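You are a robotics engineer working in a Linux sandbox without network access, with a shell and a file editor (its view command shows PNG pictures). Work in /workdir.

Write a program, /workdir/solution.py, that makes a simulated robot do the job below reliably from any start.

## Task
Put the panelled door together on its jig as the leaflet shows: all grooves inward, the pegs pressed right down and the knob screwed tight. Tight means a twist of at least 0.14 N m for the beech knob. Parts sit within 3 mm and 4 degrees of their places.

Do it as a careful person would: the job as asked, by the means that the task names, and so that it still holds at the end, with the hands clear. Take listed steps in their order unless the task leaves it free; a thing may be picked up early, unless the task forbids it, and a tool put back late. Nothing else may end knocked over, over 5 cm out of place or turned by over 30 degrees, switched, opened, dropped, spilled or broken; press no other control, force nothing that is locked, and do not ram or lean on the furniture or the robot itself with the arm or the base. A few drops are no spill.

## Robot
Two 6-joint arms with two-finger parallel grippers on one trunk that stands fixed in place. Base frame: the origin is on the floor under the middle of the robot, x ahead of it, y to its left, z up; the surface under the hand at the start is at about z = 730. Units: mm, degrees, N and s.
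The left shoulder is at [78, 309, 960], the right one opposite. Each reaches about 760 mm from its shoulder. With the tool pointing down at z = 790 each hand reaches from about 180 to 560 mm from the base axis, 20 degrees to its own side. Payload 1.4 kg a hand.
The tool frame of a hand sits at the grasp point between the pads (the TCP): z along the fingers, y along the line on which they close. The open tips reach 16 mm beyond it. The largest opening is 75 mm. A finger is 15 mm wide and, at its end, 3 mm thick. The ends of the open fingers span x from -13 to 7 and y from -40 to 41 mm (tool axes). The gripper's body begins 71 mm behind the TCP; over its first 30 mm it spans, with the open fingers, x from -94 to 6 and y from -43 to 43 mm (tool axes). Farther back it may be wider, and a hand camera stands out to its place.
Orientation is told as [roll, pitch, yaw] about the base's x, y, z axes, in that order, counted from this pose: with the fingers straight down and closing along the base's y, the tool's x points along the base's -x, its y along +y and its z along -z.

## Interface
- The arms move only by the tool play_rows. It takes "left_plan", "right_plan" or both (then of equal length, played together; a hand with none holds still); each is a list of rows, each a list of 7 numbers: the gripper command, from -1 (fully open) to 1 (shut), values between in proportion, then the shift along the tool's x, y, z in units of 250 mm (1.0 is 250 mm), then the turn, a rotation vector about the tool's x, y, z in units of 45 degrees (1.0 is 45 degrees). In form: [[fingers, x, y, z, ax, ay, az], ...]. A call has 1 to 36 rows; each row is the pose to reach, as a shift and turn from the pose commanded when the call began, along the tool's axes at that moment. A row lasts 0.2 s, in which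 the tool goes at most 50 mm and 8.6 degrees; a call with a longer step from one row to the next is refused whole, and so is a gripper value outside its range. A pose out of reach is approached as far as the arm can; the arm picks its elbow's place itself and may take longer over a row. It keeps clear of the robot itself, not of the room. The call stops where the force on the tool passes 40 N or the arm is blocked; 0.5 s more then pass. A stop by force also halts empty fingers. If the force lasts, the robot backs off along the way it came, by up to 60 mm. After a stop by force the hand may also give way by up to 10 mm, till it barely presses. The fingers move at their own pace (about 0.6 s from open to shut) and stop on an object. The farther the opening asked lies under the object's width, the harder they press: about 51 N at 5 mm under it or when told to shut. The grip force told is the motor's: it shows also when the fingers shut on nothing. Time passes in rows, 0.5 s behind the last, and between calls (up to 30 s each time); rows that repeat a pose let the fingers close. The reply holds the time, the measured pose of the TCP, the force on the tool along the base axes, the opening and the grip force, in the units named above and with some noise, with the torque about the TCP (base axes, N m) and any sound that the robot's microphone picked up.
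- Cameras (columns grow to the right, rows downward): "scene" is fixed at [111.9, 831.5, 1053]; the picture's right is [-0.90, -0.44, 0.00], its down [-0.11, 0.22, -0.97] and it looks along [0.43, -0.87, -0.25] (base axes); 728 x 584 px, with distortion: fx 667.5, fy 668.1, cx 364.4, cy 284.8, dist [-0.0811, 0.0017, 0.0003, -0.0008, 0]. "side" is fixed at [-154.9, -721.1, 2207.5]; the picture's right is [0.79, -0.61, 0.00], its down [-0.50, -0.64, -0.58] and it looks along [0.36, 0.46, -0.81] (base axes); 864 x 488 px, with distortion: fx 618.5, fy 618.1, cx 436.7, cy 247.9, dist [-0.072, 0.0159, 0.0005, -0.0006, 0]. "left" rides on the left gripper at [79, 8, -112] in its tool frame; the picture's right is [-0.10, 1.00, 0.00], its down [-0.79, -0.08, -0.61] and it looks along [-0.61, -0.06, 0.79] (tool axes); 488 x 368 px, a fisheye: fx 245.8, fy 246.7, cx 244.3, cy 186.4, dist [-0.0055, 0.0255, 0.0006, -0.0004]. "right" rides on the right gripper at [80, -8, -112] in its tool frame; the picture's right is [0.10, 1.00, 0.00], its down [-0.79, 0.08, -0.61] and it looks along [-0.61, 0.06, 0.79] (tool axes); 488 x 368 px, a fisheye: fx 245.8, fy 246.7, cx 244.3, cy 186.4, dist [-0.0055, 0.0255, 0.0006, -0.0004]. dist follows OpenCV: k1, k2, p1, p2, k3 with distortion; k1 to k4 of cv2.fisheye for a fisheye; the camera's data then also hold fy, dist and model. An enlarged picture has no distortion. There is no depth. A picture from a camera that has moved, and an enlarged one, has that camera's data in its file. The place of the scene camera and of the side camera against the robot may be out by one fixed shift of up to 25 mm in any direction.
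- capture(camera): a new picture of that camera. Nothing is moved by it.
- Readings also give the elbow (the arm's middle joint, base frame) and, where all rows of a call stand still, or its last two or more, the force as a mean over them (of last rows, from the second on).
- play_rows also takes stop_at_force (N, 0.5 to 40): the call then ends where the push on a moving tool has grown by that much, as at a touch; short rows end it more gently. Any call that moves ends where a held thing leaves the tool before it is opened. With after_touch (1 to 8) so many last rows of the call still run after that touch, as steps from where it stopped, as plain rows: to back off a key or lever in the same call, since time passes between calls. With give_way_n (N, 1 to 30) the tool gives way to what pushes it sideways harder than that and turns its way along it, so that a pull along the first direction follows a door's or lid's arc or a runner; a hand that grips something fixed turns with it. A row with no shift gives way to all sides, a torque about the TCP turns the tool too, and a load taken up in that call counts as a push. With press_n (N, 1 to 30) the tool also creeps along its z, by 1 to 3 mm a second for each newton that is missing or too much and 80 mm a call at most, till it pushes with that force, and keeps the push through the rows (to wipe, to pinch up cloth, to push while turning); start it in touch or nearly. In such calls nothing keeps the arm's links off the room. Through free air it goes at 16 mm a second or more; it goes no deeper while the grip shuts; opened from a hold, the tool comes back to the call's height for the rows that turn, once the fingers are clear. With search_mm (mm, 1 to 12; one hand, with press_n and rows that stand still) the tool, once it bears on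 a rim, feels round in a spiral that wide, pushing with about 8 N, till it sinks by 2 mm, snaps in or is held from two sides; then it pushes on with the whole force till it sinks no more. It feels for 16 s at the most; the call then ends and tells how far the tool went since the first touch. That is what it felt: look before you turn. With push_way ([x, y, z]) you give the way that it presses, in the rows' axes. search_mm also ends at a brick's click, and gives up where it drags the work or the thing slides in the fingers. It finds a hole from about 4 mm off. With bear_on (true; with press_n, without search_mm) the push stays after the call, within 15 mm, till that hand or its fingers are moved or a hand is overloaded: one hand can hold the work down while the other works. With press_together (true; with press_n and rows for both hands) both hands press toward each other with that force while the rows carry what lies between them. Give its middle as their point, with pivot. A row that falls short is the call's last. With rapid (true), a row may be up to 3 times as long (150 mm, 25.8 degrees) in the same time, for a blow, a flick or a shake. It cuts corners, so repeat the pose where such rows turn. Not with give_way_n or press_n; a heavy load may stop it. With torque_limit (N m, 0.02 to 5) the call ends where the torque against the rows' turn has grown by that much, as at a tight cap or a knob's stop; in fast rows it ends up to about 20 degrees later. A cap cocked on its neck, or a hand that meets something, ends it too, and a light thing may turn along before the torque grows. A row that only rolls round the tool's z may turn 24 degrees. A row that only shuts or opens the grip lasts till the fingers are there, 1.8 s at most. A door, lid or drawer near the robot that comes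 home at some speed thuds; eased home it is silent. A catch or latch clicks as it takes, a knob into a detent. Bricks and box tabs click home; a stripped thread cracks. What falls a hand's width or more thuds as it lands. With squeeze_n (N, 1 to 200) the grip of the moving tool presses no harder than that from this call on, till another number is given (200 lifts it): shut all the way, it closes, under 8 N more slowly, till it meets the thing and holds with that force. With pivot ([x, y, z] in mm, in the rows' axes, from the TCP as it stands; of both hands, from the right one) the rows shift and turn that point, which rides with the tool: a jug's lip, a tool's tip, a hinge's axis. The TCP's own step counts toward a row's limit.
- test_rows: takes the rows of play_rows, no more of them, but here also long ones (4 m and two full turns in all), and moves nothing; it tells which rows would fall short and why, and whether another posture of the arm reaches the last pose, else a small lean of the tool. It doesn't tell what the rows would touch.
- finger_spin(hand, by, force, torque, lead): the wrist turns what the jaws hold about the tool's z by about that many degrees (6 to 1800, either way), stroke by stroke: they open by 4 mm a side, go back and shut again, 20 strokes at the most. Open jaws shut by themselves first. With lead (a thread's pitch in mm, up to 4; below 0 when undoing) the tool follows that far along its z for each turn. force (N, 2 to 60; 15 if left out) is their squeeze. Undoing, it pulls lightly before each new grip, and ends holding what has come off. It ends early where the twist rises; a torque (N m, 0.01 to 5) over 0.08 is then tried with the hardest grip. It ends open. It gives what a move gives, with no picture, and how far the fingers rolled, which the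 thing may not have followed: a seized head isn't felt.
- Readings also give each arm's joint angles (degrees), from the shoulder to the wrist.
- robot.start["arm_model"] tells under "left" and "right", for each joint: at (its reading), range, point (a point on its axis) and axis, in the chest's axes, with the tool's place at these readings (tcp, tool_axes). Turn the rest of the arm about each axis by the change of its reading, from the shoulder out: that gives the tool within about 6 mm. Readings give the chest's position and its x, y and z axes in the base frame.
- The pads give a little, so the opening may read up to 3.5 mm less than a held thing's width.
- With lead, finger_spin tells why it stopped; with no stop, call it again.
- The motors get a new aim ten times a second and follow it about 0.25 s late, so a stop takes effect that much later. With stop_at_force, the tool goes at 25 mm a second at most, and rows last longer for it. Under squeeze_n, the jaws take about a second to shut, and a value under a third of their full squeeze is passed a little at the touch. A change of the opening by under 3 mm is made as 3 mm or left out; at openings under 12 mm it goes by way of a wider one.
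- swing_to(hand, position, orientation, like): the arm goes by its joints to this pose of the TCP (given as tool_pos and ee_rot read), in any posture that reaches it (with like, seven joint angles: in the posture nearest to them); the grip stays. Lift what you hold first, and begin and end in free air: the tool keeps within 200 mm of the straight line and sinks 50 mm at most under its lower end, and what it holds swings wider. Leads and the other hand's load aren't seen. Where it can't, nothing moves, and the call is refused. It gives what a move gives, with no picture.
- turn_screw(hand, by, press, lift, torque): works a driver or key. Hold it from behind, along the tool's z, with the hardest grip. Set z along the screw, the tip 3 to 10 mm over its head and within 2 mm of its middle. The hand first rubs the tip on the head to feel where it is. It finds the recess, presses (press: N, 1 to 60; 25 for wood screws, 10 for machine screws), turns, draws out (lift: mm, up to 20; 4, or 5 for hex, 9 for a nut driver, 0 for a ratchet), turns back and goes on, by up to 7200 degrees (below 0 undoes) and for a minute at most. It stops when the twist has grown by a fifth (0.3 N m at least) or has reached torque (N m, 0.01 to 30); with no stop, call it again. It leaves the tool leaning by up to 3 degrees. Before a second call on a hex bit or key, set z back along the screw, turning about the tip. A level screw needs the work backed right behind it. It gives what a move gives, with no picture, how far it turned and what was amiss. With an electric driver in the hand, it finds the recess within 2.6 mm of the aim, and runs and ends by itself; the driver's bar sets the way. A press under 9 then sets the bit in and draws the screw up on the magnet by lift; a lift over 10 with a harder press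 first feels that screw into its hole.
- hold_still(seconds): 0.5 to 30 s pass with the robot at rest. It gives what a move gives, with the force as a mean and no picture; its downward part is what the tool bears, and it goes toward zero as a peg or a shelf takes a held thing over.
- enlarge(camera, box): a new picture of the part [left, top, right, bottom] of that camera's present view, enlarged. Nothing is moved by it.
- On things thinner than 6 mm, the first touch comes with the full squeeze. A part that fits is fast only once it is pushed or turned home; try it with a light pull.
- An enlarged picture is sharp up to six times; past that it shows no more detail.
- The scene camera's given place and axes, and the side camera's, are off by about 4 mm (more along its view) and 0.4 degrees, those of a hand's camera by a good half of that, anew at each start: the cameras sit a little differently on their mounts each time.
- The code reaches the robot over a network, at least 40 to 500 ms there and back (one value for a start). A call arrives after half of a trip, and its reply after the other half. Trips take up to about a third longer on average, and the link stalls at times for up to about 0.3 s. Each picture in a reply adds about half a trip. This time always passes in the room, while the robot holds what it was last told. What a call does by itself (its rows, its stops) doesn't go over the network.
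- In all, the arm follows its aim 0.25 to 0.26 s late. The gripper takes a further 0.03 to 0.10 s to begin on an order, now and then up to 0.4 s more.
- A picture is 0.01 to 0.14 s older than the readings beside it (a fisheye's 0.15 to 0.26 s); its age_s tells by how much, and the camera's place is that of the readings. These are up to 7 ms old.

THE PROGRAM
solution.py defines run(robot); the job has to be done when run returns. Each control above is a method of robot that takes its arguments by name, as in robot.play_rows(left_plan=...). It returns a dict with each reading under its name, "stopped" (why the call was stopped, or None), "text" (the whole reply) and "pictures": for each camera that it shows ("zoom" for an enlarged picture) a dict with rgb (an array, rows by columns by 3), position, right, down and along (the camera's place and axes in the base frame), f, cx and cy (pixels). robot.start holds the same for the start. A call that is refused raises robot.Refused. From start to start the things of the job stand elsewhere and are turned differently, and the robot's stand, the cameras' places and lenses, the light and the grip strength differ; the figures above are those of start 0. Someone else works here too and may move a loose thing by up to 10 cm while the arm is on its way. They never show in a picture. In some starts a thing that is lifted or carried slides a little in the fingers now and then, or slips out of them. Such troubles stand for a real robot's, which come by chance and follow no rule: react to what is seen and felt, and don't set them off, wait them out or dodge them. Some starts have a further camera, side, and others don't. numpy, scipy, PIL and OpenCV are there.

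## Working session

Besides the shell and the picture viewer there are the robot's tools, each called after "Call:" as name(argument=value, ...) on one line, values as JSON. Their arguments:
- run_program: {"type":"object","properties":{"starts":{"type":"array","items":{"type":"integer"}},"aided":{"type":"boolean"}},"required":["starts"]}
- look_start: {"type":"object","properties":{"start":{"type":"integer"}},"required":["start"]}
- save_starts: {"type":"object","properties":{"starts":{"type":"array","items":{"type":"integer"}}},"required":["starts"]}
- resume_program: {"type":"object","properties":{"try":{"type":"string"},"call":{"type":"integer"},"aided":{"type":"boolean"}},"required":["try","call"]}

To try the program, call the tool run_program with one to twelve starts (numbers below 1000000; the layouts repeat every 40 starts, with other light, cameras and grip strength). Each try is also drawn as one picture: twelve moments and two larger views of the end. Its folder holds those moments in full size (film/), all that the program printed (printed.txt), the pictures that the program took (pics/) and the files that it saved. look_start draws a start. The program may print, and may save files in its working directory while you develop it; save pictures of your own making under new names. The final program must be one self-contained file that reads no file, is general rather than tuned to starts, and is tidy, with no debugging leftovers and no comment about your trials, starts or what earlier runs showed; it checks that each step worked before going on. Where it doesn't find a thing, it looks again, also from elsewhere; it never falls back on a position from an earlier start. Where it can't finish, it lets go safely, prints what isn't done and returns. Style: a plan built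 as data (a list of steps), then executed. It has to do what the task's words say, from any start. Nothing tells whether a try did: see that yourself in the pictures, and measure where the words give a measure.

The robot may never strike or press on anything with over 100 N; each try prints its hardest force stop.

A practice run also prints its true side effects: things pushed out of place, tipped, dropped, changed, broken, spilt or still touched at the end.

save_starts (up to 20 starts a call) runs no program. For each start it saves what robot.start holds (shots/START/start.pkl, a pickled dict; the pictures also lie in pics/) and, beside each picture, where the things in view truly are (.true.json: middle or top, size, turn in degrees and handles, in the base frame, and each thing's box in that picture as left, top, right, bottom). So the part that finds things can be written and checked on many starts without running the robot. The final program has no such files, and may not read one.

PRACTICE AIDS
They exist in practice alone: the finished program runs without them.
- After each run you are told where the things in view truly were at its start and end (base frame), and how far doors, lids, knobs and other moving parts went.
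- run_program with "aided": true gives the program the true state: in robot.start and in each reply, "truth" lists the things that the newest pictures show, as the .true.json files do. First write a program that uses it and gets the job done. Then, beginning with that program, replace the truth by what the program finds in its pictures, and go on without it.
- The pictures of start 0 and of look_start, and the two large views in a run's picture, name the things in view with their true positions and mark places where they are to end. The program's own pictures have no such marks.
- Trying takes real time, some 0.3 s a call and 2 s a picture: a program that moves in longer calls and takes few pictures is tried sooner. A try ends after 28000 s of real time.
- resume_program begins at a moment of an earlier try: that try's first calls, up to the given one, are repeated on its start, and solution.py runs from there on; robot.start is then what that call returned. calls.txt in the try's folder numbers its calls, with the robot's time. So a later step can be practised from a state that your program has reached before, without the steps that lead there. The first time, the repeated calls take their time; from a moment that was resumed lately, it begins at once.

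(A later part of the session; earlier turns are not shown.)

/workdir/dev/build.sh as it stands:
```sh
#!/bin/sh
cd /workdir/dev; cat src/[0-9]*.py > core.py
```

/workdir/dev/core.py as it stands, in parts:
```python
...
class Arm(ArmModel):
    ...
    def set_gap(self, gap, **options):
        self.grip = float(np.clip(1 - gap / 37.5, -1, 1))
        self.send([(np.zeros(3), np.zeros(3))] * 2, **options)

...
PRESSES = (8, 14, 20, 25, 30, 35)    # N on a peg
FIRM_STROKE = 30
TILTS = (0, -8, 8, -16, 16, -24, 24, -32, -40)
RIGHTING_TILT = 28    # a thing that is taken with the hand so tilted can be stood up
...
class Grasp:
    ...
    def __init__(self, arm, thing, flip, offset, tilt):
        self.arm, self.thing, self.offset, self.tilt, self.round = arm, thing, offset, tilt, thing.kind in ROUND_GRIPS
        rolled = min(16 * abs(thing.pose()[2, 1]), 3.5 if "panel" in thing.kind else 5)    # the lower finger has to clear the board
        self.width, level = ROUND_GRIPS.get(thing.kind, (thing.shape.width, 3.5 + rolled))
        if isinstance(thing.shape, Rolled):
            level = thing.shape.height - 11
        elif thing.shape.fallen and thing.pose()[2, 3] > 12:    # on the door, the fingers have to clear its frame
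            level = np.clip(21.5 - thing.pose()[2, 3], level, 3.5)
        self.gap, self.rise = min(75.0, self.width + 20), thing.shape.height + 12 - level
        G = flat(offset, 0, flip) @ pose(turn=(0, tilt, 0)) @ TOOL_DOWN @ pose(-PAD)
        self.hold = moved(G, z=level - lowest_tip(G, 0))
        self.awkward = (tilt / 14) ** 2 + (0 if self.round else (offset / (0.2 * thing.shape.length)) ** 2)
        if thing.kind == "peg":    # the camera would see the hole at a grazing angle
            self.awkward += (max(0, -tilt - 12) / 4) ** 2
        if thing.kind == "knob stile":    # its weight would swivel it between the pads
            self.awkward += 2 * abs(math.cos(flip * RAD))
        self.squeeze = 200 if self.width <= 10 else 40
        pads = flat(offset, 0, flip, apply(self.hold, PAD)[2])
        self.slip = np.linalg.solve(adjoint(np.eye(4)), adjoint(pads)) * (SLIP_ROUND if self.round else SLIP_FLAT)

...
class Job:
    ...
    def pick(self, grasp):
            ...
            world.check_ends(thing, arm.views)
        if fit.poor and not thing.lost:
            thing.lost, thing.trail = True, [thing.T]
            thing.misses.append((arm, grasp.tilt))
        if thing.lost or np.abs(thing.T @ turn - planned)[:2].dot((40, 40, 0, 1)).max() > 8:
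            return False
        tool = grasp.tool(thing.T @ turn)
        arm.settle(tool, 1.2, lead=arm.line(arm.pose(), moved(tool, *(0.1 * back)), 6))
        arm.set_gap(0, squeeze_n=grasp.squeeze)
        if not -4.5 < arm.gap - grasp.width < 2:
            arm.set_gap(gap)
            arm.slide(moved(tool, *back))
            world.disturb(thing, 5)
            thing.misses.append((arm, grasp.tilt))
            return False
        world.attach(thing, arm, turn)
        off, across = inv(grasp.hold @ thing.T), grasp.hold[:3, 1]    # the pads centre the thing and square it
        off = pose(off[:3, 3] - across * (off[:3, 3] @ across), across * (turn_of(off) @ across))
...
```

```bash
cd /workdir; mkdir -p dev/bak/p && cp dev/src/*.py dev/bak/p/; python3 - <<'E'
import re
p='dev/src/6_grasp.py';s=open(p).read()
old="        self.squeeze = 200 if self.width <= 10 else 40\n"
new="""        self.squeezes = [200 if self.width <= 10 else 40]
        if thing.kind == "peg":    # in its rack it can't give way, so the fingers meet it gently first
            self.squeezes.insert(0, FIRST_TOUCH)
"""
assert s.count(old)==1;s=s.replace(old,new)
old="FIRM_STROKE = 30\n";assert s.count(old)==1
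s=s.replace(old,"FIRST_TOUCH = 15    # N of squeeze\n"+old)
open(p,'w').write(s)
p='dev/src/7_job.py';s=open(p).read()
old="        arm.set_gap(0, squeeze_n=grasp.squeeze)\n";assert s.count(old)==1
s=s.replace(old,"        for squeeze in grasp.squeezes:\n            arm.set_gap(0, squeeze_n=squeeze)\n")
open(p,'w').write(s)
E
sh dev/build.sh; cp dev/core.py solution.py; diff runs/070_start387/solution.py solution.py; python3 dev/unused.py solution.py; python3 -c "import solution; print(len(solution.PLAN))"; rm -rf __pycache__; grep -n "\.squeeze\b" solution.py; md5sum solution.py
```

```text
1451a1452
> FIRST_TOUCH = 15    # N of squeeze
1490c1491,1493
<         self.squeeze = 200 if self.width <= 10 else 40
---
>         self.squeezes = [200 if self.width <= 10 else 40]
>         if thing.kind == "peg":    # in its rack it can't give way, so the fingers meet it gently first
>             self.squeezes.insert(0, FIRST_TOUCH)
1817c1820,1821
<         arm.set_gap(0, squeeze_n=grasp.squeeze)
---
>         for squeeze in grasp.squeezes:
>             arm.set_gap(0, squeeze_n=squeeze)
longest line 151 lines 2389
[]
20
0f326a6f665b732d3f494c6dc9e8b2af  solution.py
```

Call:
run_program(starts=[394,395,396,397,398,399,400,401,402,403,404,405])

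```text
start 394: the program ran to its end; ended at 1882 s after 756 calls; force stops 0; side effects: none; picture: runs/079_start394/film.png
truly, at the start (base frame, mm): knob stile middle [482.0, 5.0, 766.0], turned -90.0 degrees; end rail middle [397.0, 227.0, 760.0], turned -90.0 degrees; end rail middle [397.0, 367.0, 760.0], turned -90.0 degrees; middle rail middle [397.0, 297.0, 760.0], turned -90.0 degrees; long muntin middle [259.0, 295.0, 760.0], turned -90.0 degrees; short muntin middle [197.0, 275.0, 760.0], turned -90.0 degrees; long panel middle [463.0, -280.0, 759.0], turned -90.0 degrees; short panel middle [287.0, -227.0, 759.0], turned -90.0 degrees; long panel middle [376.0, -280.0, 759.0], turned -90.0 degrees; short panel middle [287.0, -344.0, 759.0], turned -90.0 degrees; walnut peg middle [207.0, -200.0, 769.0], turned -90.0 degrees; walnut peg middle [207.0, -238.0, 769.0], turned -90.0 degrees; walnut peg middle [207.0, -276.0, 769.0], turned -90.0 degrees; walnut peg middle [207.0, -314.0, 769.0], turned -90.0 degrees; beech knob middle [207.0, -367.0, 765.0], turned -90.0 degrees; door jig board middle [335.0, 5.0, 747.0], turned -90.0 degrees
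truly, at the end (base frame, mm): knob stile middle [243.0, 6.0, 766.0], turned -90.0 degrees; end rail middle [324.0, 146.0, 760.0], turned 90.0 degrees; end rail middle [324.0, -134.0, 760.0], turned -90.0 degrees; middle rail middle [324.0, 32.0, 760.0], turned -90.0 degrees; long muntin middle [324.0, -50.0, 760.0], turned -90.0 degrees; short muntin middle [324.0, 88.0, 760.0], turned -90.0 degrees; long panel middle [285.0, -51.0, 759.0], turned -90.0 degrees; short panel middle [362.0, 88.0, 759.0], turned -90.0 degrees; long panel middle [362.0, -51.0, 759.0], turned -90.0 degrees; short panel middle [286.0, 88.0, 759.0], turned 90.0 degrees; walnut peg middle [246.0, 144.0, 770.0], turned -165.0 degrees; walnut peg middle [402.0, 143.0, 770.0], turned -106.0 degrees; walnut peg middle [401.0, -133.0, 770.0], turned -105.0 degrees; walnut peg middle [245.0, -132.0, 770.0], turned -90.0 degrees; beech knob middle [243.0, 32.0, 785.0], turned -39.0 degrees
left end rail: the end rail slipped out of the fingers. Trying again.
The knob is tight: the wrist reads 0.29 N m.
The door is put together.

start 395: the program ran to its end; ended at 1479 s after 629 calls; force stops 0; side effects: none; picture: runs/079_start395/film.png
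truly, at the start (base frame, mm): knob stile middle [532.0, 105.0, 766.0], turned -90.0 degrees; end rail middle [447.0, 327.0, 760.0], turned -90.0 degrees; end rail middle [447.0, 467.0, 760.0], turned -90.0 degrees; middle rail middle [447.0, 397.0, 760.0], turned -90.0 degrees; long muntin middle [309.0, 395.0, 760.0], turned -90.0 degrees; short muntin middle [247.0, 375.0, 760.0], turned -90.0 degrees; long panel middle [513.0, -180.0, 759.0], turned -90.0 degrees; short panel middle [337.0, -127.0, 759.0], turned -90.0 degrees; long panel middle [426.0, -180.0, 759.0], turned -90.0 degrees; short panel middle [337.0, -244.0, 759.0], turned -90.0 degrees; walnut peg middle [257.0, -100.0, 769.0], turned -90.0 degrees; walnut peg middle [257.0, -138.0, 769.0], turned -90.0 degrees; walnut peg middle [257.0, -176.0, 769.0], turned -90.0 degrees; walnut peg middle [257.0, -214.0, 769.0], turned -90.0 degrees; beech knob middle [257.0, -267.0, 765.0], turned -90.0 degrees; hinge stile middle [454.0, 105.0, 760.0], turned -90.0 degrees
truly, at the end (base frame, mm): knob stile middle [292.0, 105.0, 766.0], turned -90.0 degrees; end rail middle [374.0, -35.0, 760.0], turned -90.0 degrees; end rail middle [374.0, 245.0, 760.0], turned 90.0 degrees; middle rail middle [374.0, 131.0, 760.0], turned -90.0 degrees; long muntin middle [374.0, 49.0, 760.0], turned 90.0 degrees; short muntin middle [374.0, 187.0, 760.0], turned 90.0 degrees; long panel middle [335.0, 49.0, 759.0], turned -90.0 degrees; short panel middle [412.0, 187.0, 759.0], turned -90.0 degrees; long panel middle [412.0, 49.0, 759.0], turned -90.0 degrees; short panel middle [336.0, 187.0, 759.0], turned -90.0 degrees; walnut peg middle [296.0, 243.0, 770.0], turned -104.0 degrees; walnut peg middle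 [452.0, 243.0, 770.0], turned -135.0 degrees; walnut peg middle [452.0, -33.0, 770.0], turned 15.0 degrees; walnut peg middle [295.0, -33.0, 770.0], turned -76.0 degrees; beech knob middle [292.0, 131.0, 785.0], turned -150.0 degrees; door jig board middle [385.0, 105.0, 747.0], turned -90.0 degrees
The knob is tight: the wrist reads 0.34 N m.
The door is put together.

start 396: the program ran to its end; ended at 1572 s after 682 calls; force stops 0; side effects: none; picture: runs/079_start396/film.png
truly, at the start (base frame, mm): knob stile middle [482.0, 105.0, 766.0], turned -90.0 degrees; end rail middle [397.0, 327.0, 760.0], turned -90.0 degrees; end rail middle [397.0, 467.0, 760.0], turned -90.0 degrees; middle rail middle [397.0, 397.0, 760.0], turned -90.0 degrees; long muntin middle [259.0, 395.0, 760.0], turned -90.0 degrees; short muntin middle [197.0, 375.0, 760.0], turned -90.0 degrees; long panel middle [463.0, -180.0, 759.0], turned -90.0 degrees; short panel middle [287.0, -127.0, 759.0], turned -90.0 degrees; long panel middle [376.0, -180.0, 759.0], turned -90.0 degrees; short panel middle [287.0, -244.0, 759.0], turned -90.0 degrees; walnut peg middle [207.0, -100.0, 769.0], turned -90.0 degrees; walnut peg middle [207.0, -138.0, 769.0], turned -90.0 degrees; walnut peg middle [207.0, -176.0, 769.0], turned -90.0 degrees; walnut peg middle [207.0, -214.0, 769.0], turned -90.0 degrees; beech knob middle [207.0, -267.0, 765.0], turned -90.0 degrees; door jig board middle [335.0, 105.0, 747.0], turned -90.0 degrees
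truly, at the end (base frame, mm): knob stile middle [242.0, 106.0, 766.0], turned -90.0 degrees; end rail middle [323.0, -35.0, 760.0], turned -90.0 degrees; end rail middle [324.0, 245.0, 760.0], turned 90.0 degrees; middle rail middle [324.0, 131.0, 760.0], turned -90.0 degrees; long muntin middle [324.0, 49.0, 760.0], turned 90.0 degrees; short muntin middle [324.0, 187.0, 760.0], turned 90.0 degrees; long panel middle [286.0, 49.0, 759.0], turned -91.0 degrees; short panel middle [362.0, 187.0, 759.0], turned -90.0 degrees; long panel middle [362.0, 48.0, 759.0], turned -90.0 degrees; short panel middle [286.0, 187.0, 759.0], turned -90.0 degrees; walnut peg middle [245.0, 244.0, 770.0], turned -149.0 degrees; walnut peg middle [402.0, 243.0, 770.0], turned -135.0 degrees; walnut peg middle [245.0, -32.0, 770.0], turned -179.0 degrees; walnut peg middle [402.0, -33.0, 770.0], turned -75.0 degrees; beech knob middle [242.0, 132.0, 785.0], turned -80.0 degrees; door jig board middle [335.0, 105.0, 747.0], turned -90.0 degrees
The knob is tight: the wrist reads 0.27 N m.
The door is put together.

start 397: the program ran to its end; ended at 2511 s after 946 calls; force stops 0; side effects: none; picture: runs/079_start397/film.png
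truly, at the start (base frame, mm): knob stile middle [532.0, -45.0, 766.0], turned -90.0 degrees; end rail middle [447.0, 177.0, 760.0], turned -90.0 degrees; end rail middle [447.0, 317.0, 760.0], turned -90.0 degrees; middle rail middle [447.0, 247.0, 760.0], turned -90.0 degrees; long muntin middle [309.0, 245.0, 760.0], turned -90.0 degrees; short muntin middle [247.0, 225.0, 760.0], turned -90.0 degrees; long panel middle [513.0, -330.0, 759.0], turned -90.0 degrees; short panel middle [337.0, -277.0, 759.0], turned -90.0 degrees; long panel middle [426.0, -330.0, 759.0], turned -90.0 degrees; short panel middle [337.0, -394.0, 759.0], turned -90.0 degrees; walnut peg middle [257.0, -250.0, 769.0], turned -90.0 degrees; walnut peg middle [257.0, -288.0, 769.0], turned -90.0 degrees; walnut peg middle [257.0, -326.0, 769.0], turned -90.0 degrees; walnut peg middle [257.0, -364.0, 769.0], turned -90.0 degrees; beech knob middle [257.0, -417.0, 765.0], turned -90.0 degrees; door jig board middle [385.0, -45.0, 747.0], turned -90.0 degrees
truly, at the end (base frame, mm): knob stile middle [292.0, -45.0, 766.0], turned -90.0 degrees; end rail middle [373.0, -185.0, 760.0], turned -90.0 degrees; end rail middle [374.0, 95.0, 760.0], turned 90.0 degrees; middle rail middle [373.0, -19.0, 760.0], turned -90.0 degrees; long muntin middle [374.0, -101.0, 760.0], turned -90.0 degrees; short muntin middle [374.0, 37.0, 760.0], turned -90.0 degrees; long panel middle [336.0, -101.0, 759.0], turned -90.0 degrees; short panel middle [336.0, 37.0, 759.0], turned -90.0 degrees; long panel middle [412.0, -101.0, 759.0], turned 90.0 degrees; short panel middle [412.0, 37.0, 759.0], turned 90.0 degrees; walnut peg middle [294.0, -183.0, 770.0], turned -75.0 degrees; walnut peg middle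 [296.0, 93.0, 770.0], turned -136.0 degrees; walnut peg middle [452.0, 93.0, 770.0], turned 90.0 degrees; walnut peg middle [451.0, -183.0, 770.0], turned -111.0 degrees; beech knob middle [292.0, -19.0, 785.0], turned -15.0 degrees
middle rail: the middle rail could not be taken. Trying again.
middle rail: the middle rail could not be taken. Trying again.
middle rail: the middle rail could not be taken. Trying again.
The knob is tight: the wrist reads 0.32 N m.
The door is put together.

start 398: the program ran to its end; ended at 1429 s after 633 calls; force stops 0; side effects: none; picture: runs/079_start398/film.png
truly, at the start (base frame, mm): knob stile middle [532.0, 55.0, 766.0], turned -90.0 degrees; end rail middle [447.0, 277.0, 760.0], turned -90.0 degrees; end rail middle [447.0, 417.0, 760.0], turned -90.0 degrees; middle rail middle [447.0, 347.0, 760.0], turned -90.0 degrees; long muntin middle [309.0, 345.0, 760.0], turned -90.0 degrees; short muntin middle [247.0, 325.0, 760.0], turned -90.0 degrees; long panel middle [513.0, -230.0, 759.0], turned -90.0 degrees; short panel middle [337.0, -177.0, 759.0], turned -90.0 degrees; long panel middle [426.0, -230.0, 759.0], turned -90.0 degrees; short panel middle [337.0, -294.0, 759.0], turned -90.0 degrees; walnut peg middle [257.0, -150.0, 769.0], turned -90.0 degrees; walnut peg middle [257.0, -188.0, 769.0], turned -90.0 degrees; walnut peg middle [257.0, -226.0, 769.0], turned -90.0 degrees; walnut peg middle [257.0, -264.0, 769.0], turned -90.0 degrees; beech knob middle [257.0, -317.0, 765.0], turned -90.0 degrees; door jig board middle [385.0, 55.0, 747.0], turned -90.0 degrees
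truly, at the end (base frame, mm): knob stile middle [292.0, 55.0, 766.0], turned -90.0 degrees; end rail middle [374.0, -85.0, 760.0], turned -90.0 degrees; end rail middle [374.0, 195.0, 760.0], turned 90.0 degrees; middle rail middle [374.0, 81.0, 760.0], turned -90.0 degrees; long muntin middle [374.0, -1.0, 760.0], turned 90.0 degrees; short muntin middle [374.0, 137.0, 760.0], turned 90.0 degrees; long panel middle [336.0, -1.0, 759.0], turned -90.0 degrees; short panel middle [412.0, 137.0, 759.0], turned -90.0 degrees; long panel middle [412.0, -1.0, 759.0], turned -90.0 degrees; short panel middle [336.0, 137.0, 759.0], turned -90.0 degrees; walnut peg middle [295.0, 193.0, 770.0], turned -162.0 degrees; walnut peg middle [452.0, 193.0, 770.0], turned 150.0 degrees; walnut peg middle [452.0, -83.0, 770.0], turned -146.0 degrees; walnut peg middle [296.0, -83.0, 770.0], turned -60.0 degrees; beech knob middle [292.0, 81.0, 785.0], turned -106.0 degrees
The knob is tight: the wrist reads 0.25 N m.
The door is put together.

start 399: the program ran to its end; ended at 1476 s after 657 calls; force stops 0; side effects: none; picture: runs/079_start399/film.png
truly, at the start (base frame, mm): knob stile middle [532.0, 105.0, 766.0], turned -90.0 degrees; end rail middle [447.0, 327.0, 760.0], turned -90.0 degrees; end rail middle [447.0, 467.0, 760.0], turned -90.0 degrees; middle rail middle [447.0, 397.0, 760.0], turned -90.0 degrees; long muntin middle [309.0, 395.0, 760.0], turned -90.0 degrees; short muntin middle [247.0, 375.0, 760.0], turned -90.0 degrees; long panel middle [513.0, -180.0, 759.0], turned -90.0 degrees; short panel middle [337.0, -127.0, 759.0], turned -90.0 degrees; long panel middle [426.0, -180.0, 759.0], turned -90.0 degrees; short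 panel middle [337.0, -244.0, 759.0], turned -90.0 degrees; walnut peg middle [257.0, -100.0, 769.0], turned -90.0 degrees; walnut peg middle [257.0, -138.0, 769.0], turned -90.0 degrees; walnut peg middle [257.0, -176.0, 769.0], turned -90.0 degrees; walnut peg middle [257.0, -214.0, 769.0], turned -90.0 degrees; beech knob middle [257.0, -267.0, 765.0], turned -90.0 degrees; door jig board middle [385.0, 105.0, 747.0], turned -90.0 degrees
truly, at the end (base frame, mm): knob stile middle [293.0, 105.0, 766.0], turned -90.0 degrees; end rail middle [373.0, -35.0, 760.0], turned -90.0 degrees; end rail middle [374.0, 245.0, 760.0], turned 90.0 degrees; middle rail middle [374.0, 131.0, 760.0], turned -90.0 degrees; long muntin middle [374.0, 49.0, 760.0], turned 90.0 degrees; short muntin middle [374.0, 187.0, 760.0], turned 90.0 degrees; long panel middle [336.0, 49.0, 759.0], turned 90.0 degrees; short panel middle [412.0, 187.0, 759.0], turned -90.0 degrees; long panel middle [412.0, 49.0, 759.0], turned -90.0 degrees; short panel middle [336.0, 187.0, 759.0], turned -90.0 degrees; walnut peg middle [296.0, 243.0, 770.0], turned -103.0 degrees; walnut peg middle [452.0, 242.0, 770.0], turned -150.0 degrees; walnut peg middle [296.0, -33.0, 770.0], turned -75.0 degrees; walnut peg middle [451.0, -34.0, 770.0], turned 178.0 degrees; beech knob middle [293.0, 131.0, 785.0], turned -137.0 degrees; door jig board middle [385.0, 105.0, 747.0], turned -90.0 degrees
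middle rail: the middle rail slipped out of the fingers. Trying again.
left end rail: the end rail slipped out of the fingers. Trying again.
The knob is tight: the wrist reads 0.28 N m.
The door is put together.

start 400: the program ran to its end; ended at 1635 s after 688 calls; force stops 0; side effects: none; picture: runs/079_start400/film.png
truly, at the start (base frame, mm): knob stile middle [632.0, 55.0, 766.0], turned -90.0 degrees; end rail middle [547.0, 277.0, 760.0], turned -90.0 degrees; end rail middle [547.0, 417.0, 760.0], turned -90.0 degrees; middle rail middle [547.0, 347.0, 760.0], turned -90.0 degrees; long muntin middle [409.0, 345.0, 760.0], turned -90.0 degrees; short muntin middle [347.0, 325.0, 760.0], turned -90.0 degrees; long panel middle [613.0, -230.0, 759.0], turned -90.0 degrees; short panel middle [437.0, -177.0, 759.0], turned -90.0 degrees; long panel middle [526.0, -230.0, 759.0], turned -90.0 degrees; short panel middle [437.0, -294.0, 759.0], turned -90.0 degrees; walnut peg middle [357.0, -150.0, 769.0], turned -90.0 degrees; walnut peg middle [357.0, -188.0, 769.0], turned -90.0 degrees; walnut peg middle [357.0, -226.0, 769.0], turned -90.0 degrees; walnut peg middle [357.0, -264.0, 769.0], turned -90.0 degrees; beech knob middle [357.0, -317.0, 765.0], turned -90.0 degrees; door jig board middle [485.0, 55.0, 747.0], turned -90.0 degrees
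truly, at the end (base frame, mm): knob stile middle [392.0, 56.0, 766.0], turned -90.0 degrees; end rail middle [474.0, -84.0, 760.0], turned -90.0 degrees; end rail middle [474.0, 196.0, 760.0], turned 90.0 degrees; middle rail middle [474.0, 82.0, 760.0], turned -90.0 degrees; long muntin middle [474.0, 0.0, 760.0], turned 90.0 degrees; short muntin middle [474.0, 138.0, 760.0], turned 90.0 degrees; long panel middle [436.0, 0.0, 759.0], turned 89.0 degrees; short panel middle [512.0, 137.0, 759.0], turned -90.0 degrees; long panel middle [512.0, -1.0, 759.0], turned -90.0 degrees; short panel middle [436.0, 138.0, 759.0], turned -90.0 degrees; walnut peg middle [396.0, 194.0, 770.0], turned 76.0 degrees; walnut peg middle [552.0, 193.0, 770.0], turned -30.0 degrees; walnut peg middle [395.0, -82.0, 770.0], turned -72.0 degrees; walnut peg middle [551.0, -83.0, 770.0], turned -178.0 degrees; beech knob middle [393.0, 82.0, 785.0], turned -143.0 degrees
The knob is tight: the wrist reads 0.28 N m.
The door is put together.

start 401: the program ran to its end; ended at 1707 s after 769 calls; force stops 0; side effects: none; picture: runs/079_start401/film.png
truly, at the start (base frame, mm): knob stile middle [532.0, 105.0, 766.0], turned -90.0 degrees; end rail middle [447.0, 327.0, 760.0], turned -90.0 degrees; end rail middle [447.0, 467.0, 760.0], turned -90.0 degrees; middle rail middle [447.0, 397.0, 760.0], turned -90.0 degrees; long muntin middle [309.0, 395.0, 760.0], turned -90.0 degrees; short muntin middle [247.0, 375.0, 760.0], turned -90.0 degrees; long panel middle [513.0, -180.0, 759.0], turned -90.0 degrees; short panel middle [337.0, -127.0, 759.0], turned -90.0 degrees; long panel middle [426.0, -180.0, 759.0], turned -90.0 degrees; short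 panel middle [337.0, -244.0, 759.0], turned -90.0 degrees; walnut peg middle [257.0, -100.0, 769.0], turned -90.0 degrees; walnut peg middle [257.0, -138.0, 769.0], turned -90.0 degrees; walnut peg middle [257.0, -176.0, 769.0], turned -90.0 degrees; walnut peg middle [257.0, -214.0, 769.0], turned -90.0 degrees; beech knob middle [257.0, -267.0, 765.0], turned -90.0 degrees; door jig board middle [385.0, 105.0, 747.0], turned -90.0 degrees
truly, at the end (base frame, mm): knob stile middle [293.0, 105.0, 766.0], turned -90.0 degrees; end rail middle [374.0, -35.0, 760.0], turned -90.0 degrees; end rail middle [374.0, 245.0, 760.0], turned 90.0 degrees; middle rail middle [374.0, 131.0, 760.0], turned -90.0 degrees; long muntin middle [374.0, 49.0, 760.0], turned 90.0 degrees; short muntin middle [374.0, 187.0, 760.0], turned 90.0 degrees; long panel middle [336.0, 49.0, 759.0], turned 90.0 degrees; short panel middle [412.0, 187.0, 759.0], turned -90.0 degrees; long panel middle [412.0, 49.0, 759.0], turned -90.0 degrees; short panel middle [336.0, 187.0, 759.0], turned -90.0 degrees; walnut peg middle [296.0, 243.0, 770.0], turned -119.0 degrees; walnut peg middle [452.0, 243.0, 770.0], turned -135.0 degrees; walnut peg middle [296.0, -33.0, 770.0], turned -76.0 degrees; walnut peg middle [452.0, -33.0, 770.0], turned 165.0 degrees; beech knob middle [293.0, 131.0, 785.0], turned -145.0 degrees; door jig board middle [385.0, 105.0, 747.0], turned -90.0 degrees
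right end rail: the end rail slipped out of the fingers. Trying again.
knob stile: the knob stile slipped out of the fingers. Trying again.
The knob is tight: the wrist reads 0.25 N m.
The door is put together.

start 402: the program ran to its end; ended at 2127 s after 857 calls; force stops 0; side effects: none; picture: runs/079_start402/film.png
truly, at the start (base frame, mm): knob stile middle [632.0, 105.0, 766.0], turned -90.0 degrees; end rail middle [547.0, 327.0, 760.0], turned -90.0 degrees; end rail middle [547.0, 467.0, 760.0], turned -90.0 degrees; middle rail middle [547.0, 397.0, 760.0], turned -90.0 degrees; long muntin middle [409.0, 395.0, 760.0], turned -90.0 degrees; short muntin middle [347.0, 375.0, 760.0], turned -90.0 degrees; long panel middle [613.0, -180.0, 759.0], turned -90.0 degrees; short panel middle [437.0, -127.0, 759.0], turned -90.0 degrees; long panel middle [526.0, -180.0, 759.0], turned -90.0 degrees; short panel middle [437.0, -244.0, 759.0], turned -90.0 degrees; walnut peg middle [357.0, -100.0, 769.0], turned -90.0 degrees; walnut peg middle [357.0, -138.0, 769.0], turned -90.0 degrees; walnut peg middle [357.0, -176.0, 769.0], turned -90.0 degrees; walnut peg middle [357.0, -214.0, 769.0], turned -90.0 degrees; beech knob middle [357.0, -267.0, 765.0], turned -90.0 degrees; door jig board middle [485.0, 105.0, 747.0], turned -90.0 degrees
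truly, at the end (base frame, mm): knob stile middle [392.0, 105.0, 766.0], turned -90.0 degrees; end rail middle [473.0, -35.0, 760.0], turned -90.0 degrees; end rail middle [474.0, 245.0, 760.0], turned 90.0 degrees; middle rail middle [473.0, 131.0, 760.0], turned -90.0 degrees; long muntin middle [474.0, 49.0, 760.0], turned 90.0 degrees; short muntin middle [474.0, 187.0, 760.0], turned 90.0 degrees; long panel middle [436.0, 50.0, 759.0], turned 90.0 degrees; short panel middle [512.0, 187.0, 759.0], turned -90.0 degrees; long panel middle [512.0, 49.0, 759.0], turned -90.0 degrees; short panel middle [436.0, 188.0, 759.0], turned -90.0 degrees; walnut peg middle [396.0, 243.0, 770.0], turned -148.0 degrees; walnut peg middle [552.0, 242.0, 770.0], turned -51.0 degrees; walnut peg middle [551.0, -34.0, 770.0], turned 28.0 degrees; walnut peg middle [395.0, -33.0, 770.0], turned -29.0 degrees; beech knob middle [392.0, 131.0, 785.0], turned -40.0 degrees
short muntin: the short muntin slipped out of the fingers. Trying again.
The knob is tight: the wrist reads 0.24 N m.
The door is put together.

start 403: the program ran to its end; ended at 1747 s after 731 calls; force stops 0; side effects: none; picture: runs/079_start403/film.png
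truly, at the start (base frame, mm): knob stile middle [532.0, -45.0, 766.0], turned -90.0 degrees; end rail middle [447.0, 177.0, 760.0], turned -90.0 degrees; end rail middle [447.0, 317.0, 760.0], turned -90.0 degrees; middle rail middle [447.0, 247.0, 760.0], turned -90.0 degrees; long muntin middle [309.0, 245.0, 760.0], turned -90.0 degrees; short muntin middle [247.0, 225.0, 760.0], turned -90.0 degrees; long panel middle [513.0, -330.0, 759.0], turned -90.0 degrees; short panel middle [337.0, -277.0, 759.0], turned -90.0 degrees; long panel middle [426.0, -330.0, 759.0], turned -90.0 degrees; short panel middle [337.0, -394.0, 759.0], turned -90.0 degrees; walnut peg middle [257.0, -250.0, 769.0], turned -90.0 degrees; walnut peg middle [257.0, -288.0, 769.0], turned -90.0 degrees; walnut peg middle [257.0, -326.0, 769.0], turned -90.0 degrees; walnut peg middle [257.0, -364.0, 769.0], turned -90.0 degrees; beech knob middle [257.0, -417.0, 765.0], turned -90.0 degrees; door jig board middle [385.0, -45.0, 747.0], turned -90.0 degrees
truly, at the end (base frame, mm): knob stile middle [292.0, -45.0, 766.0], turned -90.0 degrees; end rail middle [373.0, -185.0, 760.0], turned -90.0 degrees; end rail middle [374.0, 95.0, 760.0], turned 90.0 degrees; middle rail middle [373.0, -19.0, 760.0], turned -90.0 degrees; long muntin middle [374.0, -101.0, 760.0], turned -90.0 degrees; short muntin middle [374.0, 37.0, 760.0], turned -90.0 degrees; long panel middle [335.0, -101.0, 759.0], turned 90.0 degrees; short panel middle [335.0, 37.0, 759.0], turned -90.0 degrees; long panel middle [412.0, -101.0, 759.0], turned 90.0 degrees; short panel middle [412.0, 37.0, 759.0], turned 90.0 degrees; walnut peg middle [452.0, 93.0, 770.0], turned -180.0 degrees; walnut peg middle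 [296.0, 93.0, 770.0], turned -120.0 degrees; walnut peg middle [451.0, -183.0, 770.0], turned -90.0 degrees; walnut peg middle [295.0, -183.0, 770.0], turned -45.0 degrees; beech knob middle [293.0, -19.0, 785.0], turned -14.0 degrees
The knob is tight: the wrist reads 0.44 N m.
The door is put together.

start 404: the program ran to its end; ended at 1655 s after 716 calls; force stops 0; side effects: none; picture: runs/079_start404/film.png
truly, at the start (base frame, mm): knob stile middle [632.0, 105.0, 766.0], turned -90.0 degrees; end rail middle [547.0, 327.0, 760.0], turned -90.0 degrees; end rail middle [547.0, 467.0, 760.0], turned -90.0 degrees; middle rail middle [547.0, 397.0, 760.0], turned -90.0 degrees; long muntin middle [409.0, 395.0, 760.0], turned -90.0 degrees; short muntin middle [347.0, 375.0, 760.0], turned -90.0 degrees; long panel middle [613.0, -180.0, 759.0], turned -90.0 degrees; short panel middle [437.0, -127.0, 759.0], turned -90.0 degrees; long panel middle [526.0, -180.0, 759.0], turned -90.0 degrees; short panel middle [437.0, -244.0, 759.0], turned -90.0 degrees; walnut peg middle [357.0, -100.0, 769.0], turned -90.0 degrees; walnut peg middle [357.0, -138.0, 769.0], turned -90.0 degrees; walnut peg middle [357.0, -176.0, 769.0], turned -90.0 degrees; walnut peg middle [357.0, -214.0, 769.0], turned -90.0 degrees; beech knob middle [357.0, -267.0, 765.0], turned -90.0 degrees; door jig board middle [485.0, 105.0, 747.0], turned -90.0 degrees
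truly, at the end (base frame, mm): knob stile middle [392.0, 106.0, 766.0], turned -90.0 degrees; end rail middle [473.0, -35.0, 760.0], turned -91.0 degrees; end rail middle [474.0, 245.0, 760.0], turned 90.0 degrees; middle rail middle [474.0, 131.0, 760.0], turned -90.0 degrees; long muntin middle [474.0, 49.0, 760.0], turned 90.0 degrees; short muntin middle [474.0, 187.0, 760.0], turned 90.0 degrees; long panel middle [436.0, 50.0, 759.0], turned -90.0 degrees; short panel middle [512.0, 187.0, 759.0], turned -90.0 degrees; long panel middle [512.0, 49.0, 759.0], turned -90.0 degrees; short panel middle [436.0, 188.0, 759.0], turned -90.0 degrees; walnut peg middle [395.0, 244.0, 770.0], turned 59.0 degrees; walnut peg middle [552.0, 242.0, 770.0], turned -44.0 degrees; walnut peg middle [552.0, -34.0, 770.0], turned 147.0 degrees; walnut peg middle [395.0, -32.0, 770.0], turned -106.0 degrees; beech knob middle [392.0, 132.0, 785.0], turned -22.0 degrees
The knob is tight: the wrist reads 0.24 N m.
The door is put together.

start 405: the program ran to its end; ended at 2083 s after 831 calls; force stops 0; side effects: none; picture: runs/079_start405/film.png
truly, at the start (base frame, mm): knob stile middle [482.0, -45.0, 766.0], turned -90.0 degrees; end rail middle [397.0, 177.0, 760.0], turned -90.0 degrees; end rail middle [397.0, 317.0, 760.0], turned -90.0 degrees; middle rail middle [397.0, 247.0, 760.0], turned -90.0 degrees; long muntin middle [259.0, 245.0, 760.0], turned -90.0 degrees; short muntin middle [197.0, 225.0, 760.0], turned -90.0 degrees; long panel middle [463.0, -330.0, 759.0], turned -90.0 degrees; short panel middle [287.0, -277.0, 759.0], turned -90.0 degrees; long panel middle [376.0, -330.0, 759.0], turned -90.0 degrees; short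 panel middle [287.0, -394.0, 759.0], turned -90.0 degrees; walnut peg middle [207.0, -250.0, 769.0], turned -90.0 degrees; walnut peg middle [207.0, -288.0, 769.0], turned -90.0 degrees; walnut peg middle [207.0, -326.0, 769.0], turned -90.0 degrees; walnut peg middle [207.0, -364.0, 769.0], turned -90.0 degrees; beech knob middle [207.0, -417.0, 765.0], turned -90.0 degrees; door jig board middle [335.0, -45.0, 747.0], turned -90.0 degrees
truly, at the end (base frame, mm): knob stile middle [242.0, -45.0, 766.0], turned -90.0 degrees; end rail middle [323.0, -185.0, 760.0], turned -90.0 degrees; end rail middle [324.0, 95.0, 760.0], turned 90.0 degrees; middle rail middle [324.0, -19.0, 760.0], turned -90.0 degrees; long muntin middle [324.0, -101.0, 760.0], turned -90.0 degrees; short muntin middle [324.0, 37.0, 760.0], turned -90.0 degrees; long panel middle [286.0, -101.0, 759.0], turned 90.0 degrees; short panel middle [286.0, 37.0, 759.0], turned -90.0 degrees; long panel middle [362.0, -101.0, 759.0], turned 90.0 degrees; short panel middle [362.0, 37.0, 759.0], turned 90.0 degrees; walnut peg middle [246.0, 93.0, 770.0], turned -151.0 degrees; walnut peg middle [402.0, 93.0, 770.0], turned 34.0 degrees; walnut peg middle [245.0, -183.0, 770.0], turned -106.0 degrees; walnut peg middle [401.0, -183.0, 770.0], turned -31.0 degrees; beech knob middle [242.0, -19.0, 785.0], turned 5.0 degrees
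left end rail: the end rail slipped out of the fingers. Trying again.
The knob is tight: the wrist reads 0.30 N m.
check of the door: not at their places: long panel. Trying again.
check of the door: not at their places: long panel. Trying again.
check of the door: not at their places: long panel. Trying again.
check of the door: not at their places: long panel. Trying again.
check of the door: not at their places: long panel. Trying again.
check of the door: not at their places: long panel. Trying again.
check of the door: not at their places: long panel. Trying again.
Stopped: not at their places: long panel. Not done: check of the door.
```

```bash
cd /workdir; cat dev/judge.py | head -50; python3 dev/judge.py 079 2>&1 | tail -20; sed -n '/def square_door/,$p' dev/src/7_job.py
```

```text
"""Usage: judge.py BATCH  - lists troubles of each run of a batch."""
import sys,glob,re
for d in sorted(glob.glob(f'/workdir/runs/{sys.argv[1]}_*')):
    s=open(d+'/printed.txt').read()
    print(d.split('/')[-1],'|',' ; '.join(re.sub(r'^\[[^]]*\] ','',l)[:70] for l in s.split('\n') if re.search('again|TROUBLE|Stopped|not clear|Error',l)))
079_start394 | left end rail: the end rail slipped out of the fingers. Trying again.
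079_start395 | 
079_start396 | 
079_start397 | middle rail: the middle rail could not be taken. Trying again. ; middle rail: the middle rail could not be taken. Trying again. ; middle rail: the middle rail could not be taken. Trying again.
079_start398 | 
079_start399 | middle rail: the middle rail slipped out of the fingers. Trying again. ; left end rail: the end rail slipped out of the fingers. Trying again.
079_start400 | 
079_start401 | right end rail: the end rail slipped out of the fingers. Trying again. ; knob stile: the knob stile slipped out of the fingers. Trying again.
079_start402 | short muntin: the short muntin slipped out of the fingers. Trying agai
079_start403 | 
079_start404 | 
079_start405 | left end rail: the end rail slipped out of the fingers. Trying again. ; check of the door: not at their places: long panel. Trying again. ; check of the door: not at their places: long panel. Trying again. ; check of the door: not at their places: long panel. Trying again. ; check of the door: not at their places: long panel. Trying again. ; check of the door: not at their places: long panel. Trying again. ; check of the door: not at their places: long panel. Trying again. ; check of the door: not at their places: long panel. Trying again. ; Stopped: not at their places: long panel. Not done: check of the door.
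    def square_door(self):
        """The twist may have racked the frame within the play of its pegs: push it shut and square."""
        stile = self.part("knob stile")
        for _ in range(6):
            self.stir(1.5)
            for x in (100, -100):
                self.inspect(apply(stile.goal, (x, 0, 15)), 220)
            end = min(((0, y) for y in (-110, 110)), key=lambda spot: offset(stile, spot)[0])
            if not (self.nudge(stile, 1.3, math.inf, end) or self.nudge(stile, math.inf, 1.2)):
                break
        if misplaced(stile):
            raise Trouble("the door is not square")

    # -- beginning, mishaps and end

    def survey(self):
        """Look afresh at both ends of the door. Gives its parts."""
        parts = [thing for thing in self.world.things if thing.fixed and thing.goal is not None and not thing.shape.round]
        shut = offset(self.part("knob stile"))[0] if self.part("knob stile").fixed else -math.inf
        for thing in parts:
            self.world.found_at(thing, moved(thing.goal, max(offset(thing)[0], shut)))
        for y in (90, -90):
            self.inspect((-12, y, 15), 240)
        return parts

    def check_door(self):
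        astray = [thing.kind for thing in self.survey() if misplaced(thing)]
        if astray:
            raise Trouble("not at their places: " + ", ".join(astray))

    def attempt(self, name, step, arguments):
        """Do a step, beginning it again where it goes wrong."""
        for tried in range(TRIES):
            try:
                if tried:
                    self.free_hands()
                if tried and not any(arm.load for arm in self.arms) and self.part("middle rail").fixed:
                    self.survey()
                return step(self, **arguments)
            except (Trouble, self.robot.Refused) as trouble:
                if tried == TRIES - 1:
                    raise
                print(f"{name}: {trouble}. Trying again.")

    def free_hands(self):
        """Open and raise each hand that is down among the parts without a load."""
        for arm in self.arms:
            if arm.load is None and arm.pose()[2, 3] < 60:
                arm.resume()
                if arm.gap > 3:
                    arm.set_gap(arm.gap + 10)
                arm.slide(moved(arm.pose(), z=70 - arm.pose()[2, 3]), 4)

    def finish(self):
        """Lay down what is still held, and take the hands away."""
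        for arm in self.arms:
            try:
                if arm.load is not None:
                    self.lay_aside(arm.grasp)
                self.free_hands()
                arm.park()
            except (Trouble, self.robot.Refused) as trouble:
                print(f"The {arm.name} hand is not clear: {trouble}.")
```

View /workdir/runs/079_start405/film.png

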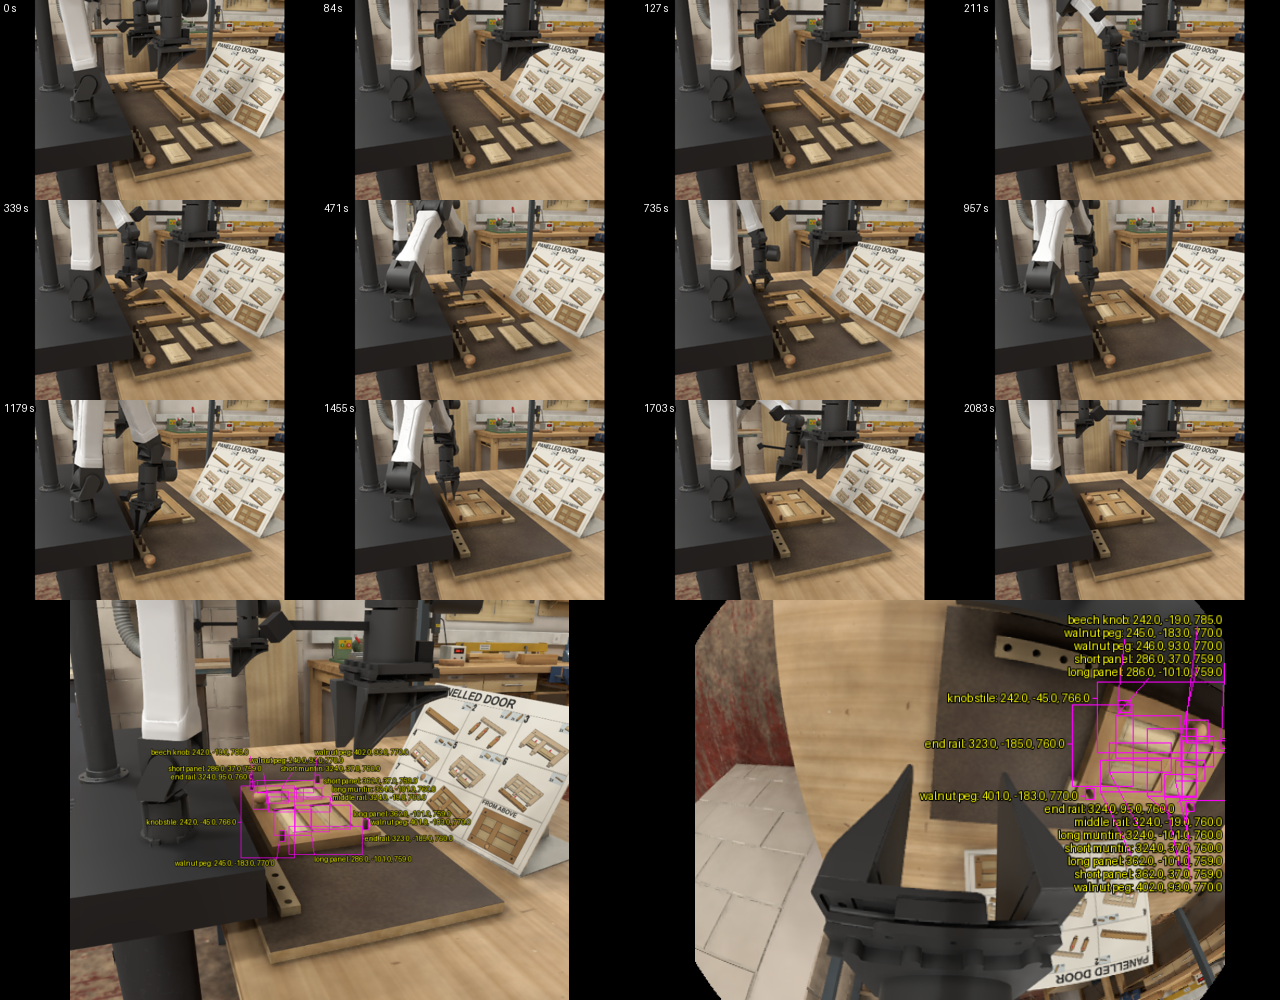

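```bash
cd /workdir; md5sum solution.py runs/079_start405/solution.py; grep -n "^import\|^from\|open(\|sys.path" solution.py; grep -h "slipped" runs/079_*/printed.txt | wc -l; grep -l "slipped" runs/079_*/printed.txt | wc -l
```

```text
0f326a6f665b732d3f494c6dc9e8b2af  solution.py
0f326a6f665b732d3f494c6dc9e8b2af  runs/079_start405/solution.py
8:import contextlib
9:import functools
10:import itertools
11:import math
13:import cv2
14:import numpy as np
15:from scipy.optimize import linprog
7
5
```

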